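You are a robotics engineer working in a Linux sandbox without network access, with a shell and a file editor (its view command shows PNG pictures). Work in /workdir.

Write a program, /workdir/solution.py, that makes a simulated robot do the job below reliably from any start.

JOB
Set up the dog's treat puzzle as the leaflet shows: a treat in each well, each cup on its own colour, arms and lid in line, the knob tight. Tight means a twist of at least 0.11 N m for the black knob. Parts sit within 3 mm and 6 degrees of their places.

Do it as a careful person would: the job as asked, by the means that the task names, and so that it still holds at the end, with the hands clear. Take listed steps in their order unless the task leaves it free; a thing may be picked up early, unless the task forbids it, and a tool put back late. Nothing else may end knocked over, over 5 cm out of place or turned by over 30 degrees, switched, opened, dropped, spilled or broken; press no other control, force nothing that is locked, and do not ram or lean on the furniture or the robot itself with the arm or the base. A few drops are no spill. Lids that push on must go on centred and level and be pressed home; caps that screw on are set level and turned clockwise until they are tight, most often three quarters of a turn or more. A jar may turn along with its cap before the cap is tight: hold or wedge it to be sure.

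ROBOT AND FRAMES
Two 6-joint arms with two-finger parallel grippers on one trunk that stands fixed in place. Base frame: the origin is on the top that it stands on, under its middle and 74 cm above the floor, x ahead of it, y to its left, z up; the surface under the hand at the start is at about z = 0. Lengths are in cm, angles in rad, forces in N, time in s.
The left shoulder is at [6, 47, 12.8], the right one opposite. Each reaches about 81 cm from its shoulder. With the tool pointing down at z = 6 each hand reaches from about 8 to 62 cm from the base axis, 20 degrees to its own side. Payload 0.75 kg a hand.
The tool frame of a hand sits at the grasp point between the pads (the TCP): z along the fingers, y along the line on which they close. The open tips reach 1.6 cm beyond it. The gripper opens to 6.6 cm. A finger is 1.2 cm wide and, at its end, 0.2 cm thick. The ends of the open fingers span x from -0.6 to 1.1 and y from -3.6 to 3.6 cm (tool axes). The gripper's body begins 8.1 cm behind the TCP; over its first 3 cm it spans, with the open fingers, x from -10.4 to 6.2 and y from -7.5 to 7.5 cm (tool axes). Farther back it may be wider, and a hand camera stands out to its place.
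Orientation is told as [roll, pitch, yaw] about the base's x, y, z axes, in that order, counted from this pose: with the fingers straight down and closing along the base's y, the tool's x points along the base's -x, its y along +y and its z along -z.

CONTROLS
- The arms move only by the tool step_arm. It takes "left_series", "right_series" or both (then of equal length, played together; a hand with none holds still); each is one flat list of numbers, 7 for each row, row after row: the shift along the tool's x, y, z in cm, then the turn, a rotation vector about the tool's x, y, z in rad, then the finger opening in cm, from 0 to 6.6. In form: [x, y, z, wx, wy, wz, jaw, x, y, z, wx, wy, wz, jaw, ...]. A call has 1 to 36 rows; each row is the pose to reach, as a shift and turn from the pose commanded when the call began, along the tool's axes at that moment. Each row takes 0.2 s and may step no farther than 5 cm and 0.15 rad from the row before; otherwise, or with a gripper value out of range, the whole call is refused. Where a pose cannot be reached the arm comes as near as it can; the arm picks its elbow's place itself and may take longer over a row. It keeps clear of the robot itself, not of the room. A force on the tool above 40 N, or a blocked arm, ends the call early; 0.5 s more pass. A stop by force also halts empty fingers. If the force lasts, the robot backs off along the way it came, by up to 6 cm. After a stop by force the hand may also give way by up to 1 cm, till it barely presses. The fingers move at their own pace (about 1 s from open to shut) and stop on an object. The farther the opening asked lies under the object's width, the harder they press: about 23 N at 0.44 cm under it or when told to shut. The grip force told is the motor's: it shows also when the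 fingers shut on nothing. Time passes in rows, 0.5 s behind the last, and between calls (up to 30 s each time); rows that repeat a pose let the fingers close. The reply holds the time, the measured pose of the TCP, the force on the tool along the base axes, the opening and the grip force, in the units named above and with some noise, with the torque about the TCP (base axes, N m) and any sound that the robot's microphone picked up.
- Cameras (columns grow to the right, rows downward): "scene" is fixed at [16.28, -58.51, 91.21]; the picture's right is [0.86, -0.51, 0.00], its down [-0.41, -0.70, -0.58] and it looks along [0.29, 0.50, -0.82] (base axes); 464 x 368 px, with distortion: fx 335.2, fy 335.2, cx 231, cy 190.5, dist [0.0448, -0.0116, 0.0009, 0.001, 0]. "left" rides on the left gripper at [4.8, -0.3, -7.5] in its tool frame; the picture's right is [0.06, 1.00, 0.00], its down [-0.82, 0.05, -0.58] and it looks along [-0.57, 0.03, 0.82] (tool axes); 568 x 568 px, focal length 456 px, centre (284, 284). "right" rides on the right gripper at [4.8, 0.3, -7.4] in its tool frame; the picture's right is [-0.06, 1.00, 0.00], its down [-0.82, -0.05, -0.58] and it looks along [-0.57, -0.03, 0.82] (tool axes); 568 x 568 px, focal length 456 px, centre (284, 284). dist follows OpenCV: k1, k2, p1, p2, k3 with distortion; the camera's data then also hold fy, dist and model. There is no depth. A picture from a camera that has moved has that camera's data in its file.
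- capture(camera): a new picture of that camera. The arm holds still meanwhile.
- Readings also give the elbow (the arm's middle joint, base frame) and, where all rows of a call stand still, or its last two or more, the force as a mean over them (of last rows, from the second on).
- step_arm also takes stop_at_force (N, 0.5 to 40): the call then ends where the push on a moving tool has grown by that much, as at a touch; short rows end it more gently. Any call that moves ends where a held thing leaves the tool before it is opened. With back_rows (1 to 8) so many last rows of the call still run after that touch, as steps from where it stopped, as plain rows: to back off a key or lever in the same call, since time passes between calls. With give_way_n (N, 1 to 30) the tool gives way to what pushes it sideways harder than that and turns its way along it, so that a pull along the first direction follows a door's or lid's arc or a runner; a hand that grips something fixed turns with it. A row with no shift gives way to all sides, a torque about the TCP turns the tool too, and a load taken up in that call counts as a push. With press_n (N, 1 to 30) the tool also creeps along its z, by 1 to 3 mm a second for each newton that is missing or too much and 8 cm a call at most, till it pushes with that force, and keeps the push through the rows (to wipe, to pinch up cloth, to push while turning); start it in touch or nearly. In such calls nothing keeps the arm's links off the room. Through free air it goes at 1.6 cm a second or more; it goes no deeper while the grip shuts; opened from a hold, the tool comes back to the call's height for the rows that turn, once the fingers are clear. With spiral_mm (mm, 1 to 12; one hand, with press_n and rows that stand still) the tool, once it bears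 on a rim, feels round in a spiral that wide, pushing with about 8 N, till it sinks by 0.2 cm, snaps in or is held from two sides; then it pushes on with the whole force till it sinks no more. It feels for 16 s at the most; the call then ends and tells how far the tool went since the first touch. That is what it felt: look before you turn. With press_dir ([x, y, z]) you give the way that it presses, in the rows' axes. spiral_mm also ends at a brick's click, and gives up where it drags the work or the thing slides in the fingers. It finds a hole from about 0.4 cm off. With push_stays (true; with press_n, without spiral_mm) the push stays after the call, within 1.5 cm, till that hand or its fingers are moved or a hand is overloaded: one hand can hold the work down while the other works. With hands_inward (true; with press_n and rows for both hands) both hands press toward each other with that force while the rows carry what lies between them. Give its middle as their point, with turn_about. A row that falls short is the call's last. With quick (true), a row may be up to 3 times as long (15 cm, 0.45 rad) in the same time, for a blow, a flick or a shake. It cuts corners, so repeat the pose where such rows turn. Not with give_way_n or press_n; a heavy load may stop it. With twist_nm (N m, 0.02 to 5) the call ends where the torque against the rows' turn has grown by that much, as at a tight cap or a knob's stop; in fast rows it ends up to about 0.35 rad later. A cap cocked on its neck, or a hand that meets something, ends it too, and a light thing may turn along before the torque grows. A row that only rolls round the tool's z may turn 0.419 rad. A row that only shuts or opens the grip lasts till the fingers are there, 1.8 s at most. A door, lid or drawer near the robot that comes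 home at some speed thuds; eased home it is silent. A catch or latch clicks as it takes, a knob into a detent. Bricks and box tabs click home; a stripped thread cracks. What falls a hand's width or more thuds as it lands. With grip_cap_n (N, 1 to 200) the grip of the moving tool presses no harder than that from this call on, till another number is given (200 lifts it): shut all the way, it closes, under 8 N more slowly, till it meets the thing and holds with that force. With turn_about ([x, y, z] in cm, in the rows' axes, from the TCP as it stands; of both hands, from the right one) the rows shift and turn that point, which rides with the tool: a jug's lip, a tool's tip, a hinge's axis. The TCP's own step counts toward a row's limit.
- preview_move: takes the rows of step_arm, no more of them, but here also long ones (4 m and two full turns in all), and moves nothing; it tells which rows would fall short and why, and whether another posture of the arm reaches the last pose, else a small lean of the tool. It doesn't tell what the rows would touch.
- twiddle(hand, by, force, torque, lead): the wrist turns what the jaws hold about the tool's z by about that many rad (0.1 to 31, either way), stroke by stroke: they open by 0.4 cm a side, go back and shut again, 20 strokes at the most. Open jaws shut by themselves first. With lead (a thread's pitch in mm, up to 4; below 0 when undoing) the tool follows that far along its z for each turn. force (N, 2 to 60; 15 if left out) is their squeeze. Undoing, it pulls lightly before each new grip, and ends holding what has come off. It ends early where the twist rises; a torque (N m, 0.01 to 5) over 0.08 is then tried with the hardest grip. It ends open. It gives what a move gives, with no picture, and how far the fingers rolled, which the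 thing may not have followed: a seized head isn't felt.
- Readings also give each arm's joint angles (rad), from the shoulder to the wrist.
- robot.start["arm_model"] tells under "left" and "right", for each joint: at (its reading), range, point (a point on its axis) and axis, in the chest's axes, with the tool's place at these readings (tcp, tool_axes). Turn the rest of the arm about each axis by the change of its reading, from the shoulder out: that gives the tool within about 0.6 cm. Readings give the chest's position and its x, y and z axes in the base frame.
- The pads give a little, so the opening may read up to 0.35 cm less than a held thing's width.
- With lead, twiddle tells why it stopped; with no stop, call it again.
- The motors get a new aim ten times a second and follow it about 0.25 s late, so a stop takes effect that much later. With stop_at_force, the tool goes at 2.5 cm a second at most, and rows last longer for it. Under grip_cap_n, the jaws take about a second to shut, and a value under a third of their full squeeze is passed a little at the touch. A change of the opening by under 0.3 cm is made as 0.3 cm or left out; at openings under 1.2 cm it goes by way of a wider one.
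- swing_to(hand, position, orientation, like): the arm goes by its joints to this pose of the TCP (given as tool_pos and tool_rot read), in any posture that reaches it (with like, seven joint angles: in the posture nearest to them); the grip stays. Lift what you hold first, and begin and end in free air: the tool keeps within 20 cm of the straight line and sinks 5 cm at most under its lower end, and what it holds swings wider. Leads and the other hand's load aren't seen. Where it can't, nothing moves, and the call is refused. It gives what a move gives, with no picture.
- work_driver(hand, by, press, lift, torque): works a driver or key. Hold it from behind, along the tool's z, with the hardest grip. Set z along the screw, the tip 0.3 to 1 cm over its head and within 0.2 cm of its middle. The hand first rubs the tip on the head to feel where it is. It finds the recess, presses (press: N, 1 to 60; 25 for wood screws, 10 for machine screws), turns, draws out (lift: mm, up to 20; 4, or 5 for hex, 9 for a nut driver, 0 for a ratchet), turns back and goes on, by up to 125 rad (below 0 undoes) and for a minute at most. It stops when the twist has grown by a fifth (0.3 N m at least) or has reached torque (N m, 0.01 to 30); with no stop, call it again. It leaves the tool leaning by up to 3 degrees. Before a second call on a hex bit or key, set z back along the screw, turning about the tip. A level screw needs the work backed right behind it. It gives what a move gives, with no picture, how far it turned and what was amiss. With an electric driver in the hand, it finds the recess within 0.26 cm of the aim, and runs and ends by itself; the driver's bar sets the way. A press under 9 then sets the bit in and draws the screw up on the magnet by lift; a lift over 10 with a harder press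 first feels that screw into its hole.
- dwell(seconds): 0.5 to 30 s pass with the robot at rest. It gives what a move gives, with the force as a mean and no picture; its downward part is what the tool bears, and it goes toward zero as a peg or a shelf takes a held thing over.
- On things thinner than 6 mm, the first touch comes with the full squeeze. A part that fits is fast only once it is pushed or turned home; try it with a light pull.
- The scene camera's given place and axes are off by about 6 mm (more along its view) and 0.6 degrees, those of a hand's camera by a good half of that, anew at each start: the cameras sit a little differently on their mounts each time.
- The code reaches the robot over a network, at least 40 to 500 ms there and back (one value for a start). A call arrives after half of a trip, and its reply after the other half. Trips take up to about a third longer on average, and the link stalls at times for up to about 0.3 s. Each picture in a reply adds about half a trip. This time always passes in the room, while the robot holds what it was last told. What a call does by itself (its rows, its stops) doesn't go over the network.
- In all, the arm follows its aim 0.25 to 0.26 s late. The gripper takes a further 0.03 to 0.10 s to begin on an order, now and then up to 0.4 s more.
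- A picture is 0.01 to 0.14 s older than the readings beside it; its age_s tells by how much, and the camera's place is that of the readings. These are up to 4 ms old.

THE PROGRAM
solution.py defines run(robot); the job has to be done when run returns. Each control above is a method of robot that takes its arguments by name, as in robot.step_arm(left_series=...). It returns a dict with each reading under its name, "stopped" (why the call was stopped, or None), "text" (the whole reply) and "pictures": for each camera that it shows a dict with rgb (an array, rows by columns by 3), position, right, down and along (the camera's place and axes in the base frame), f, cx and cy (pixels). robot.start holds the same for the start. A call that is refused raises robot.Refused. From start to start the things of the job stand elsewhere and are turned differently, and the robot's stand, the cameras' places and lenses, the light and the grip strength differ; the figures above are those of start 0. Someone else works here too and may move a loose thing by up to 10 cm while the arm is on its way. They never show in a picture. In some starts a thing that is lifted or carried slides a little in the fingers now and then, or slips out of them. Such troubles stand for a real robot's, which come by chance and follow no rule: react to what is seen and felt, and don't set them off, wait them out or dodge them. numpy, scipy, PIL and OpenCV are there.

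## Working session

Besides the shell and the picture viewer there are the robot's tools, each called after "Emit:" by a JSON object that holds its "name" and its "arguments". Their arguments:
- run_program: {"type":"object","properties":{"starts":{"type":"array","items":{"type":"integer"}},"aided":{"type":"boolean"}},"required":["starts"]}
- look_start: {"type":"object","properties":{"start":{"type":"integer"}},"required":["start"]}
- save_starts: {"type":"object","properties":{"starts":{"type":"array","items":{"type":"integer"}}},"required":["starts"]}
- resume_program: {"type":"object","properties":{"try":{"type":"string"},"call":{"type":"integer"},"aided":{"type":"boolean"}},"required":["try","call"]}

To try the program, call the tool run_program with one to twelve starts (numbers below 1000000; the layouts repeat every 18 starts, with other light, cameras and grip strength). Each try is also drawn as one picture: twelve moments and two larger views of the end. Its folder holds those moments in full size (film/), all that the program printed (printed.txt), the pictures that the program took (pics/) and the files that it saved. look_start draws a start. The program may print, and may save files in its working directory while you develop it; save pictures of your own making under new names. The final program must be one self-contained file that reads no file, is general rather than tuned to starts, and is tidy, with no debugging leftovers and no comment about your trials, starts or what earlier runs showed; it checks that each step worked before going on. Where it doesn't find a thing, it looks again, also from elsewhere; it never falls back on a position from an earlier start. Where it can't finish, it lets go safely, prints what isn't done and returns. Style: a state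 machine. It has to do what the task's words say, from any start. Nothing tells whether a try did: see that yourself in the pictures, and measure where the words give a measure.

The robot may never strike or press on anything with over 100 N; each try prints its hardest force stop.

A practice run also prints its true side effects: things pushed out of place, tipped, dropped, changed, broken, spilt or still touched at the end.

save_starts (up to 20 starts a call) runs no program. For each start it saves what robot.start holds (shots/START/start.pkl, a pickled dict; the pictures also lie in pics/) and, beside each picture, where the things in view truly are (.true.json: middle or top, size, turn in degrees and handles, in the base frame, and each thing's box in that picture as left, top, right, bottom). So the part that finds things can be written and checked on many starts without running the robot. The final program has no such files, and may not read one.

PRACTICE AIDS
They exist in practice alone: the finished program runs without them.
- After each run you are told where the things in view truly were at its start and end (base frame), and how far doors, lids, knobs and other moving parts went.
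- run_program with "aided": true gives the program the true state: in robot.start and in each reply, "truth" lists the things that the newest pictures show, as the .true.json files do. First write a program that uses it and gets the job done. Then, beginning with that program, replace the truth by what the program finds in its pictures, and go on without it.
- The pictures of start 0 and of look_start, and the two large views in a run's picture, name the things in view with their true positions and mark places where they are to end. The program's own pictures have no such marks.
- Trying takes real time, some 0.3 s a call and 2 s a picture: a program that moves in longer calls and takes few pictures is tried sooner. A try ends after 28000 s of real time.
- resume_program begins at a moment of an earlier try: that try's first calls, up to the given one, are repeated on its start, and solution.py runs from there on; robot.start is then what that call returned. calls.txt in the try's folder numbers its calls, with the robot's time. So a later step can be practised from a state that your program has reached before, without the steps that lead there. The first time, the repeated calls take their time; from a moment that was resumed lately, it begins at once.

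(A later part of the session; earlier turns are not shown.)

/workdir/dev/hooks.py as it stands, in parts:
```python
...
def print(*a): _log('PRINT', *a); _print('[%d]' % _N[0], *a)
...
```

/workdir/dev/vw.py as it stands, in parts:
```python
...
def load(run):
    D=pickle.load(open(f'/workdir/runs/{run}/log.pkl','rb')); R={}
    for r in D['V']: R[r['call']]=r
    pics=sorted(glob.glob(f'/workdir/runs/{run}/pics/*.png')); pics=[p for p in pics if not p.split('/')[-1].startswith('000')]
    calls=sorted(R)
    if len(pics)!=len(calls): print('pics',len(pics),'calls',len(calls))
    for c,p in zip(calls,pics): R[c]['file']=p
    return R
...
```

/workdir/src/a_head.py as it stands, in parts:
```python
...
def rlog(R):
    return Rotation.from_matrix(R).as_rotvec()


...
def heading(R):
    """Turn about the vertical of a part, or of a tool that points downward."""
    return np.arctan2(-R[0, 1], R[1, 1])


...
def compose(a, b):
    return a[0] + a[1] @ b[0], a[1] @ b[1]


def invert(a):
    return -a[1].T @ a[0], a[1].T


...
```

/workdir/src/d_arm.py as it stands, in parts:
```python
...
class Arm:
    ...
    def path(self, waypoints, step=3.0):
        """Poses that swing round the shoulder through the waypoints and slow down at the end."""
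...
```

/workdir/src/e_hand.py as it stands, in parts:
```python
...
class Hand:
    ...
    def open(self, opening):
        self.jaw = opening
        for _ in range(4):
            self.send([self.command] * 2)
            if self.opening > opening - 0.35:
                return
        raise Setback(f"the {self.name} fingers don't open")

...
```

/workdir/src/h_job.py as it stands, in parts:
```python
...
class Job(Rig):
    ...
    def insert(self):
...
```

```bash
cd /workdir && cut -c1-260 runs/015_start2/log.txt | grep -v nudge
```

```text
 314 SCREW  
 317   roll q6 1.573 lag [ -1.37 -29.8   -1.33   0.97  -4.51  10.46] tcp [34.5   0.31 12.99] F [-1.8, 2.7, -0.2] M [-0.06, 0.02, 0.03] None 
 318   roll q6 2.914 lag [  0.78 -27.96  -5.1   -1.48   0.82   5.61] tcp [34.46  0.24 12.98] F [-2.8, 2.8, -2.2] M [-0.04, -0.07, 0.06] None 
 319   jaw (4.7,) 4.71 calls 1 tips 11.42
 320   opened q6 2.918 lag [  1.09 -28.94  -2.13  -0.5    4.1    1.88] tcp [34.49  0.12 13.02] F [2.6, -4.9, 1.3] M [0.0, 0.05, -0.02] None 
 321 TRUTH q6 2.918 lag [ -0.31 -22.01 -14.55  -0.05  10.31   2.22] tcp [34.5   0.23 13.03] F None M None None [('puzzle', [35.0, 0.0, 5.2], -90.0), ('orange', [35.0, 0.0, 4.4], -90.0), ('teal p', [35.0, 0.0, 6.7], 90.0), ('purple', [35.0, 0.0, 8.4], 90.0)]
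 325   board left OK seen 0.20 match 1.00 tw [0.02 0.11 0.02] [-0.2  0.1 -0. ] slack 0.023 strain 1 [34.59  0.25] -90.1
 325   knob seen 1.00 match 0.98 tw [ 0.04 -0.04  0.12] [-0.  0. -0.] [0.04 0.04 9.82]
 325   settle n=0 [ 0.03  0.04 -0.01] bias [ 1. -4. -5. -2.  1. -1.]
 326   jaw (15.0,) 3.06 calls 1 tips 9.95
 327   shut q6 -2.870 lag [  2.76 -19.75  -1.64  -1.78   0.16  -0.33] tcp [34.57  0.2  11.56] F [-0.6, -0.4, 0.9] M [0.07, 0.03, 0.01] None 
 328   roll q6 -1.284 lag [  3.14 -18.81  -5.01  -1.67   1.38  13.28] tcp [34.54  0.22 11.51] F [1.6, -1.2, 5.0] M [0.0, -0.05, 0.1] None 
 329   roll q6 0.320 lag [  2.84 -19.25  -5.83  -3.41   0.81   9.7 ] tcp [34.56  0.27 11.46] F [-1.7, 3.3, -0.2] M [0.02, -0.13, 0.06] None 
 330   roll q6 1.918 lag [  2.81 -19.87  -6.04  -4.01   3.8   11.8 ] tcp [34.6   0.23 11.42] F [-0.7, 0.8, 0.9] M [0.01, -0.06, 0.06] None 
 331   roll q6 2.908 lag [  2.47 -22.58  -1.76  -2.42   1.9   11.71] tcp [34.61  0.19 11.4 ] F [-2.8, 4.1, -0.3] M [-0.02, -0.18, 0.04] None 
 332   jaw (4.7,) 4.73 calls 1 tips 9.80
 333   opened q6 2.917 lag [  2.15 -23.1   -0.51  -0.49   2.46   3.42] tcp [34.61  0.15 11.41] F [1.2, -3.1, 1.1] M [0.07, 0.03, 0.02] None 
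 334 TRUTH q6 2.916 lag [  1.59 -16.34 -13.08  -0.2    9.14   3.69] tcp [34.59  0.24 11.4 ] F None M None None [('puzzle', [35.0, 0.0, 5.2], -90.0), ('orange', [35.0, 0.0, 4.4], -90.0), ('teal p', [35.0, 0.0, 6.7], 90.0), ('purple', [35.0, 0.0, 8.4], 90.0)]
 338   board left OK seen 0.20 match 1.00 tw [0.02 0.04 0.04] [-0.2  0.1  0. ] slack 0.022 strain 1 [34.58  0.27] -90.1
 338   knob seen 1.00 match 0.97 tw [ 0.05 -0.06  0.14] [-0.  0. -0.] [0.06 0.05 9.74]
 338   settle n=0 [-0.03 -0.05 -0.  ] bias [ 1. -3.  2.  0. -1. -1.]
 339   jaw (15.0,) 3.21 calls 1 tips 10.11
 340   shut q6 -2.867 lag [  1.64 -36.68  -4.59   1.44   5.62  -0.57] tcp [34.54  0.35 11.72] F [1.1, -1.8, -0.6] M [-0.06, -0.02, 0.02] None 
 341   roll q6 -1.281 lag [  0.33 -37.17  -3.99  -0.34   4.86  13.32] tcp [34.63  0.41 11.71] F [-0.9, -0.4, -4.6] M [-0.06, -0.07, 0.07] None 
 342   roll q6 0.322 lag [  3.24 -37.75  -3.38   2.1    9.06  10.04] tcp [34.5   0.22 11.69] F [1.4, -3.7, -1.1] M [-0.02, -0.1, 0.05] None 
 343   roll q6 1.921 lag [  4.65 -36.86  -6.53   2.43   3.56  11.73] tcp [34.34  0.32 11.65] F [2.2, -3.1, 0.1] M [-0.22, -0.09, 0.05] None 
 344   roll q6 2.907 lag [  3.9  -34.87  -9.75  -0.86   1.55  13.14] tcp [34.38  0.46 11.66] F [1.1, -1.7, 0.2] M [0.05, -0.07, 0.07] None 
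 345   jaw (4.7,) 4.71 calls 1 tips 10.30
 346   opened q6 2.914 lag [  3.9  -34.7   -2.12  -1.85  -1.48   6.13] tcp [34.44  0.4  11.9 ] F [0.1, 0.8, -0.5] M [0.01, 0.07, 0.02] None 
 347 TRUTH q6 2.914 lag [  2.86 -29.27 -10.66  -2.01   2.79   5.87] tcp [34.45  0.49 11.94] F None M None None [('puzzle', [34.9, 0.1, 5.2], -90.0), ('orange', [34.9, 0.1, 4.4], -90.0), ('teal p', [34.9, 0.1, 6.7], 89.0), ('purple', [34.9, 0.1, 8.4], 89.0)]
 351   board left OK seen 0.20 match 0.98 tw [-0.15  0.23 -0.03] [-0.1  0.  -0.1] slack 0.023 strain 7 [34.51  0.35] -90.2
 351   knob seen 1.00 match 0.97 tw [-0.02  0.    0.11] [-0.  0. -0.] [-0.   -0.02  9.61]
 353   settle n=2 [0.02 0.05 0.05] bias [ 1. -3. -5.  1.  8. -3.]
 354   jaw (15.0,) 3.21 calls 1 tips 10.18
 355   shut q6 -2.857 lag [  2.32 -21.16   2.64  -1.71  -4.43  -0.05] tcp [34.48  0.41 11.79] F [-0.2, -0.6, 4.6] M [0.16, -0.09, -0.02] None 
 356   roll q6 -1.270 lag [  1.93 -16.54  -7.23  -1.58   6.88  12.67] tcp [34.52  0.38 11.75] F [-2.1, 2.8, 0.3] M [0.0, -0.1, 0.09] None 
 357   roll q6 0.327 lag [  3.23 -19.45  -3.57  -2.9    6.33  15.72] tcp [34.51  0.31 11.7 ] F [1.8, -4.2, 5.2] M [0.14, -0.14, 0.06] None 
 358   roll q6 1.933 lag [  3.67 -18.31  -5.62  -2.26   3.55  10.38] tcp [34.43  0.37 11.7 ] F [-4.3, 4.9, -2.5] M [-0.08, -0.12, 0.07] None 
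 359   roll q6 2.913 lag [  2.92 -20.01  -3.47  -2.11   0.42   7.38] tcp [34.45  0.41 11.67] F [-3.0, 3.7, -0.8] M [-0.05, -0.16, 0.09] None 
 360   jaw (4.7,) 4.71 calls 1 tips 10.08
 361   opened q6 2.915 lag [  3.26 -21.17  -0.74  -1.01   3.16   4.69] tcp [34.47  0.3  11.69] F [1.2, -1.8, 0.4] M [0.05, -0.03, 0.04] None 
 362 TRUTH q6 2.917 lag [  2.13 -16.96  -8.9    0.14   6.26   3.21] tcp [34.46  0.4  11.68] F None M None None [('puzzle', [34.9, 0.1, 5.2], -90.0), ('orange', [34.9, 0.1, 4.4], -90.0), ('teal p', [34.9, 0.1, 6.7], 89.0), ('purple', [34.9, 0.1, 8.4], 89.0)]
 366   board left OK seen 0.21 match 1.00 tw [0.01 0.1  0.07] [-0.2  0.1  0.1] slack 0.022 strain 2 [34.49  0.4 ] -90.2
 366   knob seen 1.00 match 0.98 tw [ 0.02 -0.04  0.12] [-0.  0. -0.] [0.04 0.02 9.52]
 369   settle n=3 [-0.08 -0.01  0.06] bias [ 1. -1. -5.  1.  4. -1.]
 370   jaw (15.0,) 3.19 calls 1 tips 10.18
 371   shut q6 -2.863 lag [  3.82 -34.83  -5.48   0.87   5.5    6.3 ] tcp [34.45  0.42 11.79] F [-0.7, 1.2, -2.3] M [-0.11, -0.03, 0.02] None 
 372   roll q6 -1.267 lag [  1.97 -36.25  -4.24   1.88   6.29   9.63] tcp [34.54  0.43 11.75] F [-0.3, 0.8, -4.0] M [-0.06, -0.05, 0.05] None 
 373   roll q6 0.333 lag [  4.52 -35.16  -7.61   1.44  10.69   9.99] tcp [34.44  0.34 11.71] F [1.9, -6.2, 0.0] M [-0.04, 0.0, 0.09] None 
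 374   roll q6 1.929 lag [  5.05 -36.07  -5.15   1.63   1.53  13.72] tcp [34.34  0.44 11.73] F [-1.0, -1.5, -0.4] M [-0.14, 0.02, 0.07] None 
 375   roll q6 2.909 lag [  4.62 -34.15  -9.64  -0.02   3.91  10.72] tcp [34.37  0.5  11.7 ] F [0.9, -2.7, -0.2] M [0.0, -0.05, 0.09] None 
 376   jaw (4.7,) 4.71 calls 1 tips 10.12
 377   opened q6 2.914 lag [  4.67 -32.51 -12.01  -1.78   8.25   5.69] tcp [34.42  0.48 11.72] F [2.8, -4.4, 0.2] M [0.06, 0.05, 0.02] None 
 378 TRUTH q6 2.915 lag [  3.43 -26.41 -21.72  -0.9   13.05   4.72] tcp [34.42  0.58 11.76] F None M None None [('puzzle', [34.8, 0.2, 5.2], -90.0), ('orange', [34.9, 0.2, 4.4], -90.0), ('teal p', [34.8, 0.2, 6.7], 89.0), ('purple', [34.8, 0.2, 8.4], 89.0)]
 382   board left OK seen 0.20 match 1.00 tw [-0.03  0.13  0.04] [-0.2  0.1  0.1] slack 0.023 strain 2 [34.44  0.46] -90.2
 382   knob seen 1.00 match 0.97 tw [ 0.01 -0.03  0.09] [ 0.  0. -0.] [0.03 0.01 9.39]
 382   settle n=0 [-0.05  0.01 -0.08] bias [ 1. -3. -2. -1.  4.  2.]
 383   jaw (15.0,) 3.21 calls 1 tips 10.26
 384   shut q6 -2.865 lag [  3.21 -18.03   0.5   -0.82  -5.87  -1.07] tcp [34.43  0.34 11.86] F [0.7, -1.8, 5.4] M [0.17, -0.07, 0.06] None 
 385   roll q6 -1.275 lag [  3.34 -17.09  -2.46   1.14  -9.84   9.46] tcp [34.32  0.43 11.83] F [-4.5, 6.3, -0.4] M [-0.15, -0.08, 0.09] None 
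 386   roll q6 0.323 lag [  2.32 -15.84  -6.34  -3.6   -8.06  11.01] tcp [34.43  0.54 11.78] F [-4.3, 8.4, 0.3] M [0.1, -0.13, 0.03] None 
 387   roll q6 1.924 lag [  2.3  -17.06  -4.84  -5.3   -3.66  10.06] tcp [34.52  0.46 11.76] F [0.8, 1.3, 3.3] M [0.19, -0.04, 0.05] None 
 388   roll q6 2.911 lag [  2.42 -20.05  -0.41  -2.1   -5.78   8.58] tcp [34.48  0.39 11.73] F [-0.9, -0.3, 1.5] M [0.2, -0.09, 0.1] None 
 389   jaw (4.7,) 4.71 calls 1 tips 10.14
 390   opened q6 2.914 lag [  2.12 -19.39  -1.07  -0.02  -1.25   6.21] tcp [34.5   0.31 11.74] F [0.9, -0.7, 0.7] M [0.02, 0.01, 0.01] None 
 391 TRUTH q6 2.915 lag [  0.77 -13.49 -12.24   0.16   5.73   4.87] tcp [34.52  0.4  11.73] F None M None None [('puzzle', [34.8, 0.2, 5.2], -90.0), ('orange', [34.9, 0.2, 4.4], -90.0), ('teal p', [34.8, 0.2, 6.7], 89.0), ('purple', [34.8, 0.2, 8.4], 89.0)]
 395   board left OK seen 0.21 match 1.00 tw [0.03 0.08 0.07] [-0.2  0.1  0.1] slack 0.022 strain 1 [34.42  0.49] -90.2
 395   knob seen 1.00 match 0.98 tw [ 0.02 -0.05  0.1 ] [-0.  0. -0.] [0.05 0.02 9.3 ]
 397   settle n=2 [ 0.03  0.01 -0.11] bias [ 1.  2. -9. -2.  5. -0.]
 398   jaw (15.0,) 3.21 calls 1 tips 10.30
 399   shut q6 -2.867 lag [  1.47 -11.92  -9.97  -0.9    5.75  -0.64] tcp [34.43  0.52 11.91] F [-2.9, 4.6, 0.1] M [-0.08, -0.03, -0.02] None 
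 400   roll q6 -1.275 lag [  1.41 -17.48  -1.17  -0.35   2.13   7.68] tcp [34.47  0.44 11.87] F [0.6, -2.4, 5.7] M [0.16, 0.06, 0.06] None 
 401   roll q6 0.323 lag [  2.42 -18.7    1.05  -0.28   1.89   9.41] tcp [34.44  0.38 11.86] F [-1.9, 2.7, -0.1] M [-0.01, -0.16, 0.08] None 
 402   roll q6 1.922 lag [  3.57 -14.87  -7.58  -1.77   5.91  10.69] tcp [34.37  0.43 11.82] F [-1.6, 1.6, 1.2] M [-0.06, -0.08, 0.08] None 
 403   roll q6 2.909 lag [  2.84 -19.19  -0.28  -1.92  -2.42  11.17] tcp [34.39  0.48 11.8 ] F [-2.0, 3.0, 0.0] M [-0.05, -0.08, 0.07] None 
 404   jaw (4.7,) 4.73 calls 1 tips 10.18
 405   opened q6 2.913 lag [  3.   -19.16  -0.83  -0.73   6.5    7.16] tcp [34.45  0.32 11.78] F [0.1, -0.8, 2.2] M [0.07, 0.03, 0.04] None 
 406 TRUTH q6 2.913 lag [  1.54 -12.69 -14.2   -0.33  13.89   7.03] tcp [34.46  0.44 11.74] F None M None None [('puzzle', [34.8, 0.2, 5.2], -90.0), ('orange', [34.9, 0.2, 4.4], -90.0), ('teal p', [34.8, 0.2, 6.7], 89.0), ('purple', [34.8, 0.2, 8.4], 89.0)]
 410   board left OK seen 0.20 match 1.00 tw [0.01 0.06 0.02] [-0.2  0.1  0.1] slack 0.023 strain 0 [34.41  0.51] -90.2
 410   knob seen 1.00 match 0.97 tw [ 0.03 -0.07  0.06] [ 0.  0. -0.] [0.07 0.03 9.16]
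 411   settle n=1 [-0.05  0.08 -0.05] bias [  1.   1. -10.  -2.   7.  -3.]
 412   jaw (15.0,) 3.21 calls 1 tips 10.33
 413   shut q6 -2.868 lag [  1.77 -17.86   2.86  -2.31  -5.47  -1.63] tcp [34.47  0.3  11.93] F [-3.8, 5.0, -0.8] M [-0.09, 0.08, -0.04] None 
 414   roll q6 -1.282 lag [  2.58 -13.11  -7.05   0.3   -7.54  11.67] tcp [34.27  0.44 11.89] F [-6.1, 8.2, -0.1] M [0.0, -0.03, 0.07] None 
 415   roll q6 0.312 lag [  1.12 -13.34  -8.28  -2.67  -4.45  17.66] tcp [34.41  0.48 11.85] F [-2.2, 2.5, 3.2] M [0.18, 0.05, 0.22] None 
 416   roll q6 1.912 lag [ 14.91 -17.33  -2.99   7.83 -23.63  18.45] tcp [33.44  0.23 11.79] F [-9.7, 12.1, 0.2] M [-0.1, 0.04, 0.36] None 
 417   roll q6 2.902 lag [  2.48 -18.01  -5.27  -2.15 -17.33  18.09] tcp [34.23  0.61 11.68] F [-6.0, 9.5, 5.0] M [-0.07, -0.13, 0.22] None 
 418   jaw (4.7,) 4.66 calls 1 tips 10.09
 419   opened q6 2.915 lag [  1.72 -16.8   -7.13   0.31   4.1    4.83] tcp [34.43  0.27 11.69] F [-2.0, 1.9, -0.7] M [0.02, 0.0, 0.05] None 
 420 TRUTH q6 2.917 lag [  0.86 -10.87 -17.37   0.3    9.45   3.11] tcp [34.43  0.36 11.71] F None M None None [('puzzle', [36.2, -1.2, 5.2], -92.0), ('orange', [36.2, -1.2, 4.4], -92.0), ('teal p', [36.2, -1.2, 6.7], 87.0), ('purple', [36.2, -1.2, 8.4], 87.0)
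 424   board left FAIL seen 0.19 match 0.19 tw [-0.03  0.3   0.14] [ 0.   0.1 -2.6] slack 0.081 strain 0 [34.41  0.51] -90.2
 424   knob seen 1.00 match 0.00 tw [0. 0. 0.] [0. 0. 0.] [0. 0. 9.]
 430   settle n=6 [0.07 0.01 0.22] bias [-3. -1.  1.  0. -2.  0.]
 431   jaw (15.0,) 0.0 calls 1 tips 9.39
 432   shut q6 -2.867 lag [ -1.21 -17.96  -4.9    0.17   6.97  -0.69] tcp [34.3  0.5 11. ] F [-0.5, 1.3, -0.4] M [-0.04, -0.08, 0.0] None 
 433   roll q6 -1.279 lag [ -1.44 -17.57  -8.61   0.56  10.18  11.06] tcp [34.3   0.51 10.91] F [2.1, -3.3, 0.8] M [0.04, 0.01, 0.03] None 
 434   roll q6 0.323 lag [ -2.04 -17.79  -1.14   1.23  -3.62   9.52] tcp [34.25  0.63 11.12] F [-2.9, 5.6, -0.4] M [-0.01, -0.01, 0.03] None 
 435   roll q6 1.925 lag [ -0.72 -19.44  -8.15  -1.36   8.08   7.77] tcp [34.28  0.54 10.82] F [0.9, -3.1, 0.8] M [0.06, -0.02, -0.01] None 
 436   roll q6 2.911 lag [ -0.73 -20.66  -4.22  -0.05   0.59   9.26] tcp [34.22  0.59 10.88] F [-1.3, 1.9, -1.2] M [-0.03, -0.03, 0.01] None 
 437   jaw (4.7,) 4.71 calls 1 tips 9.27
 438   opened q6 2.917 lag [ -1.06 -20.01  -5.13   2.07   5.38   2.87] tcp [34.24  0.51 10.88] F [0.2, -3.6, 0.3] M [0.06, 0.0, -0.01] None 
 439 TRUTH q6 2.916 lag [ -1.4  -13.56 -17.01   1.87  11.29   3.61] tcp [34.21  0.62 10.88] F None M None None [('puzzle', [35.0, 5.1, 5.2], -93.0), ('orange', [35.0, 5.0, 4.4], -93.0), ('teal p', [35.0, 5.0, 6.7], 87.0), ('purple', [35.0, 5.0, 8.4], 87.0)]
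 443   board left FAIL seen 0.17 match 0.10 tw [-0.39 -0.61 -0.16] [-0.3  0.1  1.3] slack 1.457 strain 0 [34.41  0.51] -90.2
 443   knob seen 1.00 match 0.00 tw [0. 0. 0.] [0. 0. 0.] [0.  0.  8.9]
 443   settle n=0 [-0.03  0.05  0.11] bias [-3.  3.  0.  0. -3. -3.]
 444   jaw (15.0,) 0.0 calls 1 tips 10.04
 445   shut q6 -2.865 lag [ -5.12  -7.88 -10.3    1.85   9.98  -2.01] tcp [34.41  0.35 11.64] F [-0.1, 0.9, 0.4] M [0.06, 0.03, -0.05] None 
 446   roll q6 -1.278 lag [ -2.82 -16.57  -4.29  -1.76   5.33  11.4 ] tcp [34.37  0.31 11.34] F [0.9, -1.1, -0.5] M [-0.02, 0.02, 0.02] None 
 447   roll q6 0.321 lag [ -2.76 -20.08  -1.49   0.06   2.24  12.39] tcp [34.33  0.3  11.24] F [0.1, -1.8, 0.9] M [0.01, 0.04, -0.01] None 
 448   roll q6 1.920 lag [ -1.84 -22.13  -8.28  -0.98   2.84  13.36] tcp [34.24  0.39 10.92] F [-2.0, 3.0, -1.2] M [-0.04, 0.0, 0.03] None 
 449   roll q6 2.908 lag [ -1.49 -21.24  -8.94   0.37   4.35  11.86] tcp [34.21  0.35 10.95] F [-1.0, 1.0, -0.4] M [-0.05, -0.04, 0.02] None 
 450   jaw (4.7,) 4.73 calls 1 tips 9.36
 451   opened q6 2.917 lag [ -1.42 -23.44  -4.25   1.97   0.01   3.  ] tcp [34.18  0.33 10.97] F [-0.5, 0.9, -0.3] M [-0.01, -0.05, -0.05] None 
 452 TRUTH q6 2.917 lag [ -2.26 -14.86 -19.98   2.31   8.83   3.3 ] tcp [34.15  0.45 10.97] F None M None None [('puzzle', [34.1, 5.5, 5.2], -93.0), ('orange', [34.1, 5.4, 4.4], -93.0), ('teal p', [34.1, 5.4, 6.7], 86.0), ('purple', [34.1, 5.4, 8.4], 86.0)]
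 456   board left FAIL seen 0.18 match 0.12 tw [-0.22 -0.32 -0.08] [-0.2 -0.2  2.2] slack 0.179 strain 0 [34.41  0.51] -90.2
 456   knob seen 1.00 match 0.00 tw [0. 0. 0.] [0. 0. 0.] [0.  0.  8.8]
 463   settle n=7 [-0.08  0.05  0.58] bias [-1.  3. -5.  0.  3. -2.]
 464   jaw (15.0,) 0.0 calls 1 tips 9.50
 465   shut q6 -2.861 lag [  2.69 -15.1   -4.82  -1.54   1.54   4.44] tcp [34.49  0.47 11.1 ] F [-1.7, 2.1, 0.2] M [-0.06, 0.0, -0.01] None 
```

```bash
cd /workdir && cat > dev/snapdiff.py <<'E'
import sys; runs=sys.argv[1:]; sys.argv=['x']; sys.path.insert(0,'/workdir/dev')
from vw import *
def find(f,cls,out):
    if f[0]=='obj':
        if f[2]==cls: out.append({k[1]:v for k,v in f[3][1]})
        find(f[3],cls,out)
    elif f[0]=='seq':
        for x in f[2]: find(x,cls,out)
    elif f[0]=='dict':
        for a,b in f[1]: find(a,cls,out); find(b,cls,out)
    return out
for run in runs:
    D=pickle.load(open(f'/workdir/runs/{run}/log.pkl','rb')); V={r['call']:r for r in D['V']}
    for n,name,f in D['S']:
        if name=='check' and n+1 in V:
            r=V[n+1]; h=[h for h in find(f,'Hand',[]) if h['name'][1]==r['hand']][0]
            rd=tuple(x[1] for x in h['reading'][2]); d=compose(invert(rd),r['reading'])
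            print(run,n,r['hand'],d[0],(rlog(d[1])*1000).round(1),'world',r['reading'][0]-rd[0],'yaw %.2f'%heading(rd[1]))
E
python3 dev/snapdiff.py 014_start2 014_start9
```

```text
014_start2 68 left [-0.03 -0.02 -0.05] [-0.8  1.3 -1. ] world [-0.01 -0.03  0.05] yaw -1.00
014_start2 96 left [-0.03 -0.04 -0.02] [-1.6  0.9 -1.6] world [-0.03 -0.03  0.02] yaw -1.55
014_start2 121 right [ 0.13 -0.12 -0.08] [1.  1.  0.4] world [ 0.07 -0.17  0.08] yaw 1.29
014_start2 150 right [ 0.11 -0.13 -0.09] [ 1.6 -1.5 -0.3] world [ 0.08 -0.14  0.09] yaw 1.21
014_start2 182 left [-0.02 -0.05 -0.02] [-1.3 -0.2 -0.7] world [-0.05 -0.03  0.02] yaw -1.55
014_start2 212 right [ 0.1  -0.15  0.06] [0.8 2.6 0.7] world [ 0.12 -0.12 -0.08] yaw 1.28
014_start2 234 right [ 0.08 -0.13  0.03] [-0.   1.7 -0.8] world [ 0.07 -0.14 -0.02] yaw 0.95
014_start2 267 left [-0.04 -0.04 -0.09] [-2.1 -1.7 -0.4] world [-0.05  0.01  0.09] yaw -1.55
014_start2 321 left [-0.07 -0.08 -0.01] [-0.6  0.4 -1.1] world [0.02 0.1  0.  ] yaw 2.24
014_start2 354 right [ 0.04 -0.1   0.05] [-0.5  1.6 -0.8] world [ 0.05 -0.09 -0.06] yaw 0.65
014_start2 386 right [ 0.07 -0.15 -0.01] [ 1.2  1.1 -0.3] world [ 0.08 -0.14  0.01] yaw 1.00
014_start2 410 right [ 0.05 -0.11 -0.02] [ 1.3  0.8 -0.1] world [ 0.04 -0.11  0.03] yaw 0.78
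014_start2 453 left [-0.01 -0.05 -0.03] [-0.1 -1.   0.1] world [-0.02 -0.04  0.03] yaw -0.77
014_start2 489 right [ 0.06 -0.11  0.03] [ 1.9  1.4 -0.1] world [ 0.04 -0.12 -0.04] yaw 0.66
014_start2 512 right [ 0.06 -0.14  0.03] [1.3 1.4 0.1] world [ 0.09 -0.13 -0.03] yaw 1.00
014_start2 544 right [-0.04  0.01 -0.  ] [-1.5 -1.6 -1. ] world [0.04 0.01 0.  ] yaw -0.01
014_start2 613 left [-0.01  0.   -0.05] [-1.2  0.5 -1.3] world [0.01 0.   0.05] yaw 0.00
014_start9 82 left [-0.01  0.06 -0.16] [-1.5  2.   1.7] world [0.04 0.07 0.15] yaw -1.19
014_start9 143 right [ 0.03 -0.01  0.  ] [-0.9  1.1 -0.5] world [-0.03 -0.01 -0.  ] yaw 0.00
014_start9 165 right [ 0.01 -0.01 -0.01] [-1.2 -0.8  0.5] world [-0.01 -0.01  0.01] yaw 0.07
014_start9 191 right [ 0.07  0.02 -0.03] [-0.1  0.  -0.8] world [-0.07 -0.01  0.03] yaw 0.41
014_start9 215 right [ 0.01 -0.03 -0.02] [-0.1 -0.1  0. ] world [-0.02 -0.03  0.01] yaw -0.00
014_start9 235 right [ 0.08  0.01 -0.01] [-0.7  1.2 -0.1] world [-0.07 -0.04  0.01] yaw 0.58
014_start9 257 right [0.08 0.05 0.01] [-0.6  0.3 -0.9] world [-0.09 -0.01 -0.01] yaw 0.67
014_start9 309 right [ 0.01 -0.01  0.  ] [-1.6  0.9  0.2] world [-0.01 -0.01 -0.  ] yaw 0.01
014_start9 335 left [ 0.09  0.01 -0.02] [-1.4  0.9  0.2] world [0.09 0.03 0.02] yaw -2.75
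014_start9 361 right [ 0.12  0.04 -0.05] [-1.1 -0.  -0.9] world [-0.11 -0.08  0.04] yaw 1.00
014_start9 384 right [ 0.09  0.04 -0.01] [-0.7  0.5 -0.6] world [-0.09 -0.03  0.01] yaw 0.75
014_start9 407 right [ 0.11  0.1  -0.05] [-0.7  3.  -0.8] world [-0.15 -0.03  0.05] yaw 0.92
014_start9 427 right [ 0.14  0.12 -0.03] [-0.8  0.1 -0.4] world [-0.15 -0.11  0.03] yaw 1.33
014_start9 454 right [ 0.07  0.01 -0.06] [-0.2 -0.1  0.4] world [-0.06 -0.04  0.06] yaw 0.74
014_start9 476 right [ 0.09  0.04 -0.03] [ 0.   0.1 -0. ] world [-0.1  -0.04  0.03] yaw 0.76
014_start9 501 right [0.11 0.04 0.03] [-0.7  1.1 -0.2] world [-0.1  -0.06 -0.03] yaw 0.93
```

```bash
cd /workdir && sed -n 411,418p runs/015_start2/calls.txt && cat > solution.py <<'E'
import numpy as np
def run(robot):
    def look():
        r = robot.capture(camera="scene")
        return [(t["name"][:5], t["centre"], t["yaw"]) for t in r["truth"] if "knob" in t["name"] or "board" in t["name"] or "lid" in t["name"]], list(r)
    print(look())
    def roll(rows, **k):
        return robot.step_arm(left_series=[v for a in rows for v in (0, 0, 0, 0, 0, a, 0)], **k)
    r = roll(list(np.linspace(0.2, 2.2, 11)), twist_nm=0.1)
    print(r["stopped"], r["left_moment"])
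    for i in range(16):
        r = roll([0.12, 0.12, 0.12])
        print(i, "q6", r["left_joint angles"][6], "M", r["left_moment"], "F", r["left_contact_force"], r["left_opening"], r["left_gripper_force"], look()[0], r.get("sound"))
E
```

```text
411 724.6 s step_arm
412 726.7 s step_arm
413 728.0 s dwell
414 730.7 s step_arm
415 733.3 s step_arm
416 737.2 s step_arm
417 739.4 s step_arm
418 741.1 s step_arm
```

Emit:
{"name": "resume_program", "arguments": {"try": "015_start2", "call": 413, "aided": true}}

```text
start 2: the program ran to its end; ended at 765 s after 34 calls; force stops 0; side effects: dp knob is still touched; picture: runs/016_start2/film.png
truly, at the start (base frame, cm): puzzle board middle [35.0, 0.0, 5.2], turned -90.0 degrees; yellow puzzle cup middle [13.1, -9.9, 1.9], turned -77.0 degrees; blue puzzle cup middle [20.2, -17.9, 1.9], turned 120.0 degrees; green puzzle cup middle [30.2, -21.0, 1.9], turned 87.0 degrees; white spacer middle [50.2, 32.7, 0.5], turned -5.0 degrees; orange puzzle arm middle [42.5, 26.6, 1.2], turned -85.0 degrees; teal puzzle arm middle [25.9, 25.2, 1.2], turned 162.0 degrees; purple puzzle lid middle [20.7, 44.0, 0.6], turned 54.0 degrees; round dog treat middle [40.5, -24.6, 1.2], turned -90.0 degrees; round dog treat middle [40.2, -29.8, 1.2], turned -90.0 degrees; round dog treat middle [40.2, -34.9, 1.2], turned -90.0 degrees; round dog treat middle [40.0, -40.5, 1.2], turned -90.0 degrees; round dog treat middle [46.0, -24.1, 1.2], turned -90.0 degrees; round dog treat middle [45.5, -29.9, 1.2], turned -90.0 degrees; round dog treat middle [46.0, -35.2, 1.2], turned -90.0 degrees; round dog treat middle [45.9, -40.8, 1.2], turned -90.0 degrees
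truly, at the end (base frame, cm): puzzle board middle [34.8, 0.2, 5.2], turned -90.0 degrees; red puzzle cup middle [24.0, -53.9, 1.9], turned 122.0 degrees; yellow puzzle cup middle [13.1, -9.9, 1.9], turned -77.0 degrees; blue puzzle cup middle [20.2, -17.9, 1.9], turned 120.0 degrees; green puzzle cup middle [30.2, -21.0, 1.9], turned 87.0 degrees; orange puzzle arm middle [34.9, 0.2, 4.4], turned -90.0 degrees; teal puzzle arm middle [34.9, 0.2, 6.7], turned 89.0 degrees; purple puzzle lid middle [34.9, 0.2, 8.4], turned 89.0 degrees; round dog treat middle [40.5, -24.6, 1.2], turned -90.0 degrees; round dog treat middle [46.0, -24.1, 1.2], turned -90.0 degrees; round dog treat middle [45.5, -29.9, 1.2], turned -90.0 degrees; round dog treat middle [46.0, -35.2, 1.2], turned -90.0 degrees; black knob middle [34.8, 0.2, 10.5], turned -32.0 degrees; leaflet middle [62.9, 0.0, 13.3], turned -90.0 degrees; steel treat tray middle [43.0, -32.5, 0.5], turned -90.0 degrees; dog treat tin middle [65.0, -54.0, 6.5], turned -115.0 degrees
 [34.8, 0.2, 10.5], 8.0)] None
2 q6 0.318 M [0.2, 0.04, 0.02] F [-3.7, 4.8, 4.4] 3.21 12.5 [('puzzl', [34.8, 0.2, 5.2], -90.0), ('purpl', [34.8, 0.2, 8.4], 89.0), ('black', [34.8, 0.2, 10.5], 2.0)] None
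3 q6 0.194 M [0.02, -0.08, 0.09] F [-7.4, 10.6, 0.0] 3.21 12.8 [('puzzl', [34.8, 0.2, 5.2], -90.0), ('purpl', [34.8, 0.2, 8.4], 89.0), ('black', [34.8, 0.2, 10.5], -5.0)] None
4 q6 0.077 M [0.12, 0.12, 0.12] F [-2.7, 3.2, 5.4] 3.21 12.4 [('puzzl', [34.8, 0.2, 5.2], -90.0), ('purpl', [34.8, 0.2, 8.4], 89.0), ('black', [34.8, 0.2, 10.5], -10.0)] None
5 q6 -0.042 M [0.19, 0.08, 0.13] F [-2.3, 3.0, 4.7] 3.21 12.3 [('puzzl', [34.8, 0.2, 5.2], -90.0), ('purpl', [34.8, 0.2, 8.4], 89.0), ('black', [34.8, 0.2, 10.5], -17.0)] None
6 q6 -0.161 M [0.22, 0.07, 0.16] F [-3.1, 3.7, 3.6] 3.21 12.4 [('puzzl', [34.8, 0.2, 5.2], -90.0), ('purpl', [34.8, 0.2, 8.4], 89.0), ('black', [34.8, 0.2, 10.5], -22.0)] None
7 q6 -0.279 M [0.07, 0.1, 0.27] F [-2.9, 5.3, 1.5] 3.21 12.3 [('puzzl', [34.8, 0.2, 5.2], -90.0), ('purpl', [34.8, 0.2, 8.4], 89.0), ('black', [34.8, 0.2, 10.5], -29.0)] None
8 q6 -0.396 M [0.21, 0.09, 0.26] F [-0.2, -0.4, 6.1] 3.23 12.8 [('puzzl', [34.8, 0.2, 5.2], -90.0), ('purpl', [34.8, 0.2, 8.4], 89.0), ('black', [34.8, 0.2, 10.5], -32.0)] None
9 q6 -0.517 M [0.07, 0.05, 0.32] F [-2.0, 0.7, 1.7] 3.28 14.9 [('puzzl', [34.8, 0.2, 5.2], -90.0), ('purpl', [34.8, 0.2, 8.4], 89.0), ('black', [34.8, 0.2, 10.5], -32.0)] None
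10 q6 -0.634 M [0.08, 0.02, 0.28] F [0.3, -3.8, 3.9] 3.28 14.4 [('puzzl', [34.8, 0.2, 5.2], -90.0), ('purpl', [34.8, 0.2, 8.4], 89.0), ('black', [34.8, 0.2, 10.5], -32.0)] None
11 q6 -0.759 M [-0.05, 0.02, 0.15] F [-1.7, 1.2, 1.0] 3.23 13.2 [('puzzl', [34.8, 0.2, 5.2], -90.0), ('purpl', [34.9, 0.2, 8.4], 89.0), ('black', [34.8, 0.2, 10.5], -32.0)] None
12 q6 -0.876 M [0.09, -0.02, 0.34] F [0.6, -4.5, 4.2] 3.21 13.1 [('puzzl', [34.8, 0.2, 5.2], -90.0), ('purpl', [34.9, 0.2, 8.4], 89.0), ('black', [34.8, 0.2, 10.5], -32.0)] None
13 q6 -0.993 M [-0.05, 0.05, 0.34] F [-0.3, -1.7, 1.6] 3.28 14.6 [('puzzl', [34.8, 0.2, 5.2], -90.0), ('purpl', [34.9, 0.2, 8.4], 89.0), ('black', [34.8, 0.2, 10.5], -32.0)] None
14 q6 -1.117 M [-0.01, -0.02, 0.3] F [-3.8, 3.9, 0.0] 3.3 14.9 [('puzzl', [34.8, 0.2, 5.2], -90.0), ('purpl', [34.9, 0.2, 8.4], 89.0), ('black', [34.8, 0.2, 10.5], -32.0)] None
15 q6 -1.239 M [0.15, 0.11, 0.19] F [0.8, -3.1, 6.2] 3.26 13.8 [('puzzl', [34.8, 0.2, 5.2], -90.0), ('purpl', [34.9, 0.2, 8.4], 89.0), ('black', [34.8, 0.2, 10.5], -32.0)] None
```

```bash
cd /workdir && grep -n "def screw" -A3 src/h_job.py | head; grep -h "inspect" runs/014_start2/log.txt runs/014_start9/log.txt runs/014_start17/log.txt | grep -E "treat|cup|spacer" | cut -c1-110; echo; awk '$1>330' runs/014_start2/log.txt | grep -E "inspect (orange|teal|lid)" | awk '$(NF)!="+-57.3"' | cut -c1-100 | awk 'NR%5==0' | head -24
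```

```text
274:    def screw(self):
275-        hand, point = self.hand, self.part.pose[0]
276-        def tell(tag, reply):
277-            tr = [(t["name"][:6], t["centre"], t["yaw"]) for t in (_T.get("last") or []) if any(k in t["name"] for k in ("knob", "lid", "board", "arm"))]
  69   inspect spacer seen 0.82 match 0.71 off [-0.05 -0.01  0.12] yaw 31.6 +-6.2
 122   inspect treat seen 1.00 match 0.90 off [ 0.28  0.04 -0.02] yaw -13.8 +-6.5
 151   inspect treat seen 1.00 match 1.00 off [-0.01  0.11  0.  ] yaw -19.1 +-6.0
 213   inspect treat seen 1.00 match 1.00 off [ 0.17  0.04 -0.04] yaw -14.1 +-5.5
 235   inspect treat seen 1.00 match 1.00 off [0.04 0.12 0.01] yaw -34.2 +-5.9
 355   inspect treat seen 1.00 match 0.97 off [ 0.19 -0.05  0.03] yaw -51.1 +-5.3
 387   inspect treat seen 1.00 match 0.93 off [0.07 0.05 0.07] yaw -32.4 +-5.9
 411   inspect treat seen 1.00 match 1.00 off [0.03 0.05 0.11] yaw -44.3 +-5.5
 454   inspect treat seen 1.00 match 1.00 off [-0.09 -0.18  0.08] yaw 44.9 +-5.5
 490   inspect red cup seen 0.55 match 0.79 off [ 0.01  0.08 -0.16] yaw -51.0 +-4.9
 513   inspect yellow cup seen 1.00 match 0.38 off [ 0.07  0.08 -0.1 ] yaw -31.9 +-5.8
 545   inspect blue cup seen 1.00 match 0.37 off [-0.1   0.08 -0.14] yaw -89.4 +-5.4
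 614   inspect green cup seen 1.00 match 0.38 off [-0.09 -0.03 -0.16] yaw 89.3 +-5.4
  83   inspect spacer seen 0.20 match 1.00 off [ 0.04 -0.05 -0.01] yaw -66.9 +-8.9
 166   inspect treat seen 1.00 match 1.00 off [-0.08 -0.03 -0.04] yaw 3.7 +-6.1
 192   inspect treat seen 1.00 match 1.00 off [-0.18 -0.1  -0.02] yaw 22.9 +-6.3
 236   inspect treat seen 1.00 match 1.00 off [-0.23 -0.08 -0.01] yaw 33.9 +-6.0
 258   inspect treat seen 1.00 match 1.00 off [-0.09 -0.19 -0.02] yaw 37.7 +-6.1
 362   inspect treat seen 1.00 match 1.00 off [-0.02 -0.21  0.11] yaw 60.0 +-5.8
 385   inspect treat seen 1.00 match 0.67 off [-0.17  0.02  0.18] yaw 45.5 +-7.7
 408   inspect treat seen 1.00 match 1.00 off [-0.15 -0.09  0.07] yaw 54.8 +-5.9
 428   inspect treat seen 1.00 match 1.00 off [-0.07 -0.19  0.1 ] yaw 78.6 +-6.0
 455   inspect red cup seen 1.00 match 0.37 off [-0.05 -0.07 -0.11] yaw 44.6 +-5.7
 477   inspect yellow cup seen 1.00 match 0.37 off [-0.09 -0.04 -0.17] yaw 46.1 +-5.8
 502   inspect blue cup seen 1.00 match 0.37 off [-0.04 -0.04 -0.07] yaw 55.1 +-5.5
  81   inspect spacer seen 0.82 match 0.80 off [ 0.1  -0.01  0.08] yaw 29.9 +-5.6
 135   inspect treat seen 1.00 match 1.00 off [ 0.11 -0.1   0.02] yaw -5.6 +-6.1
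 159   inspect treat seen 1.00 match 1.00 off [-0.04 -0.04  0.05] yaw -4.4 +-6.2
 208   inspect treat seen 1.00 match 1.00 off [ 0.15 -0.08  0.04] yaw -5.6 +-6.0
 234   inspect treat seen 1.00 match 1.00 off [0.09 0.05 0.04] yaw -4.5 +-6.0

 355   inspect teal arm seen 0.06 match 1.00 off [-0.14 -0.02 -0.02] yaw -1.0 +-0.2
 376   inspect teal arm seen 0.12 match 1.00 off [ 0.11  0.09 -0.03] yaw -0.4 +-0.2
 404   inspect teal arm seen 0.04 match 0.64 off [ 0.05  0.01 -0.03] yaw -0.5 +-0.2
 454   inspect teal arm seen 0.06 match 0.93 off [-0.08  0.01 -0.04] yaw -0.2 +-0.2
 490   inspect teal arm seen 0.10 match 0.65 off [-0.14 -0.02 -0.01] yaw -1.0 +-0.2
 505   inspect teal arm seen 0.26 match 0.86 off [0.14 0.09 0.01] yaw -0.3 +-0.1
```

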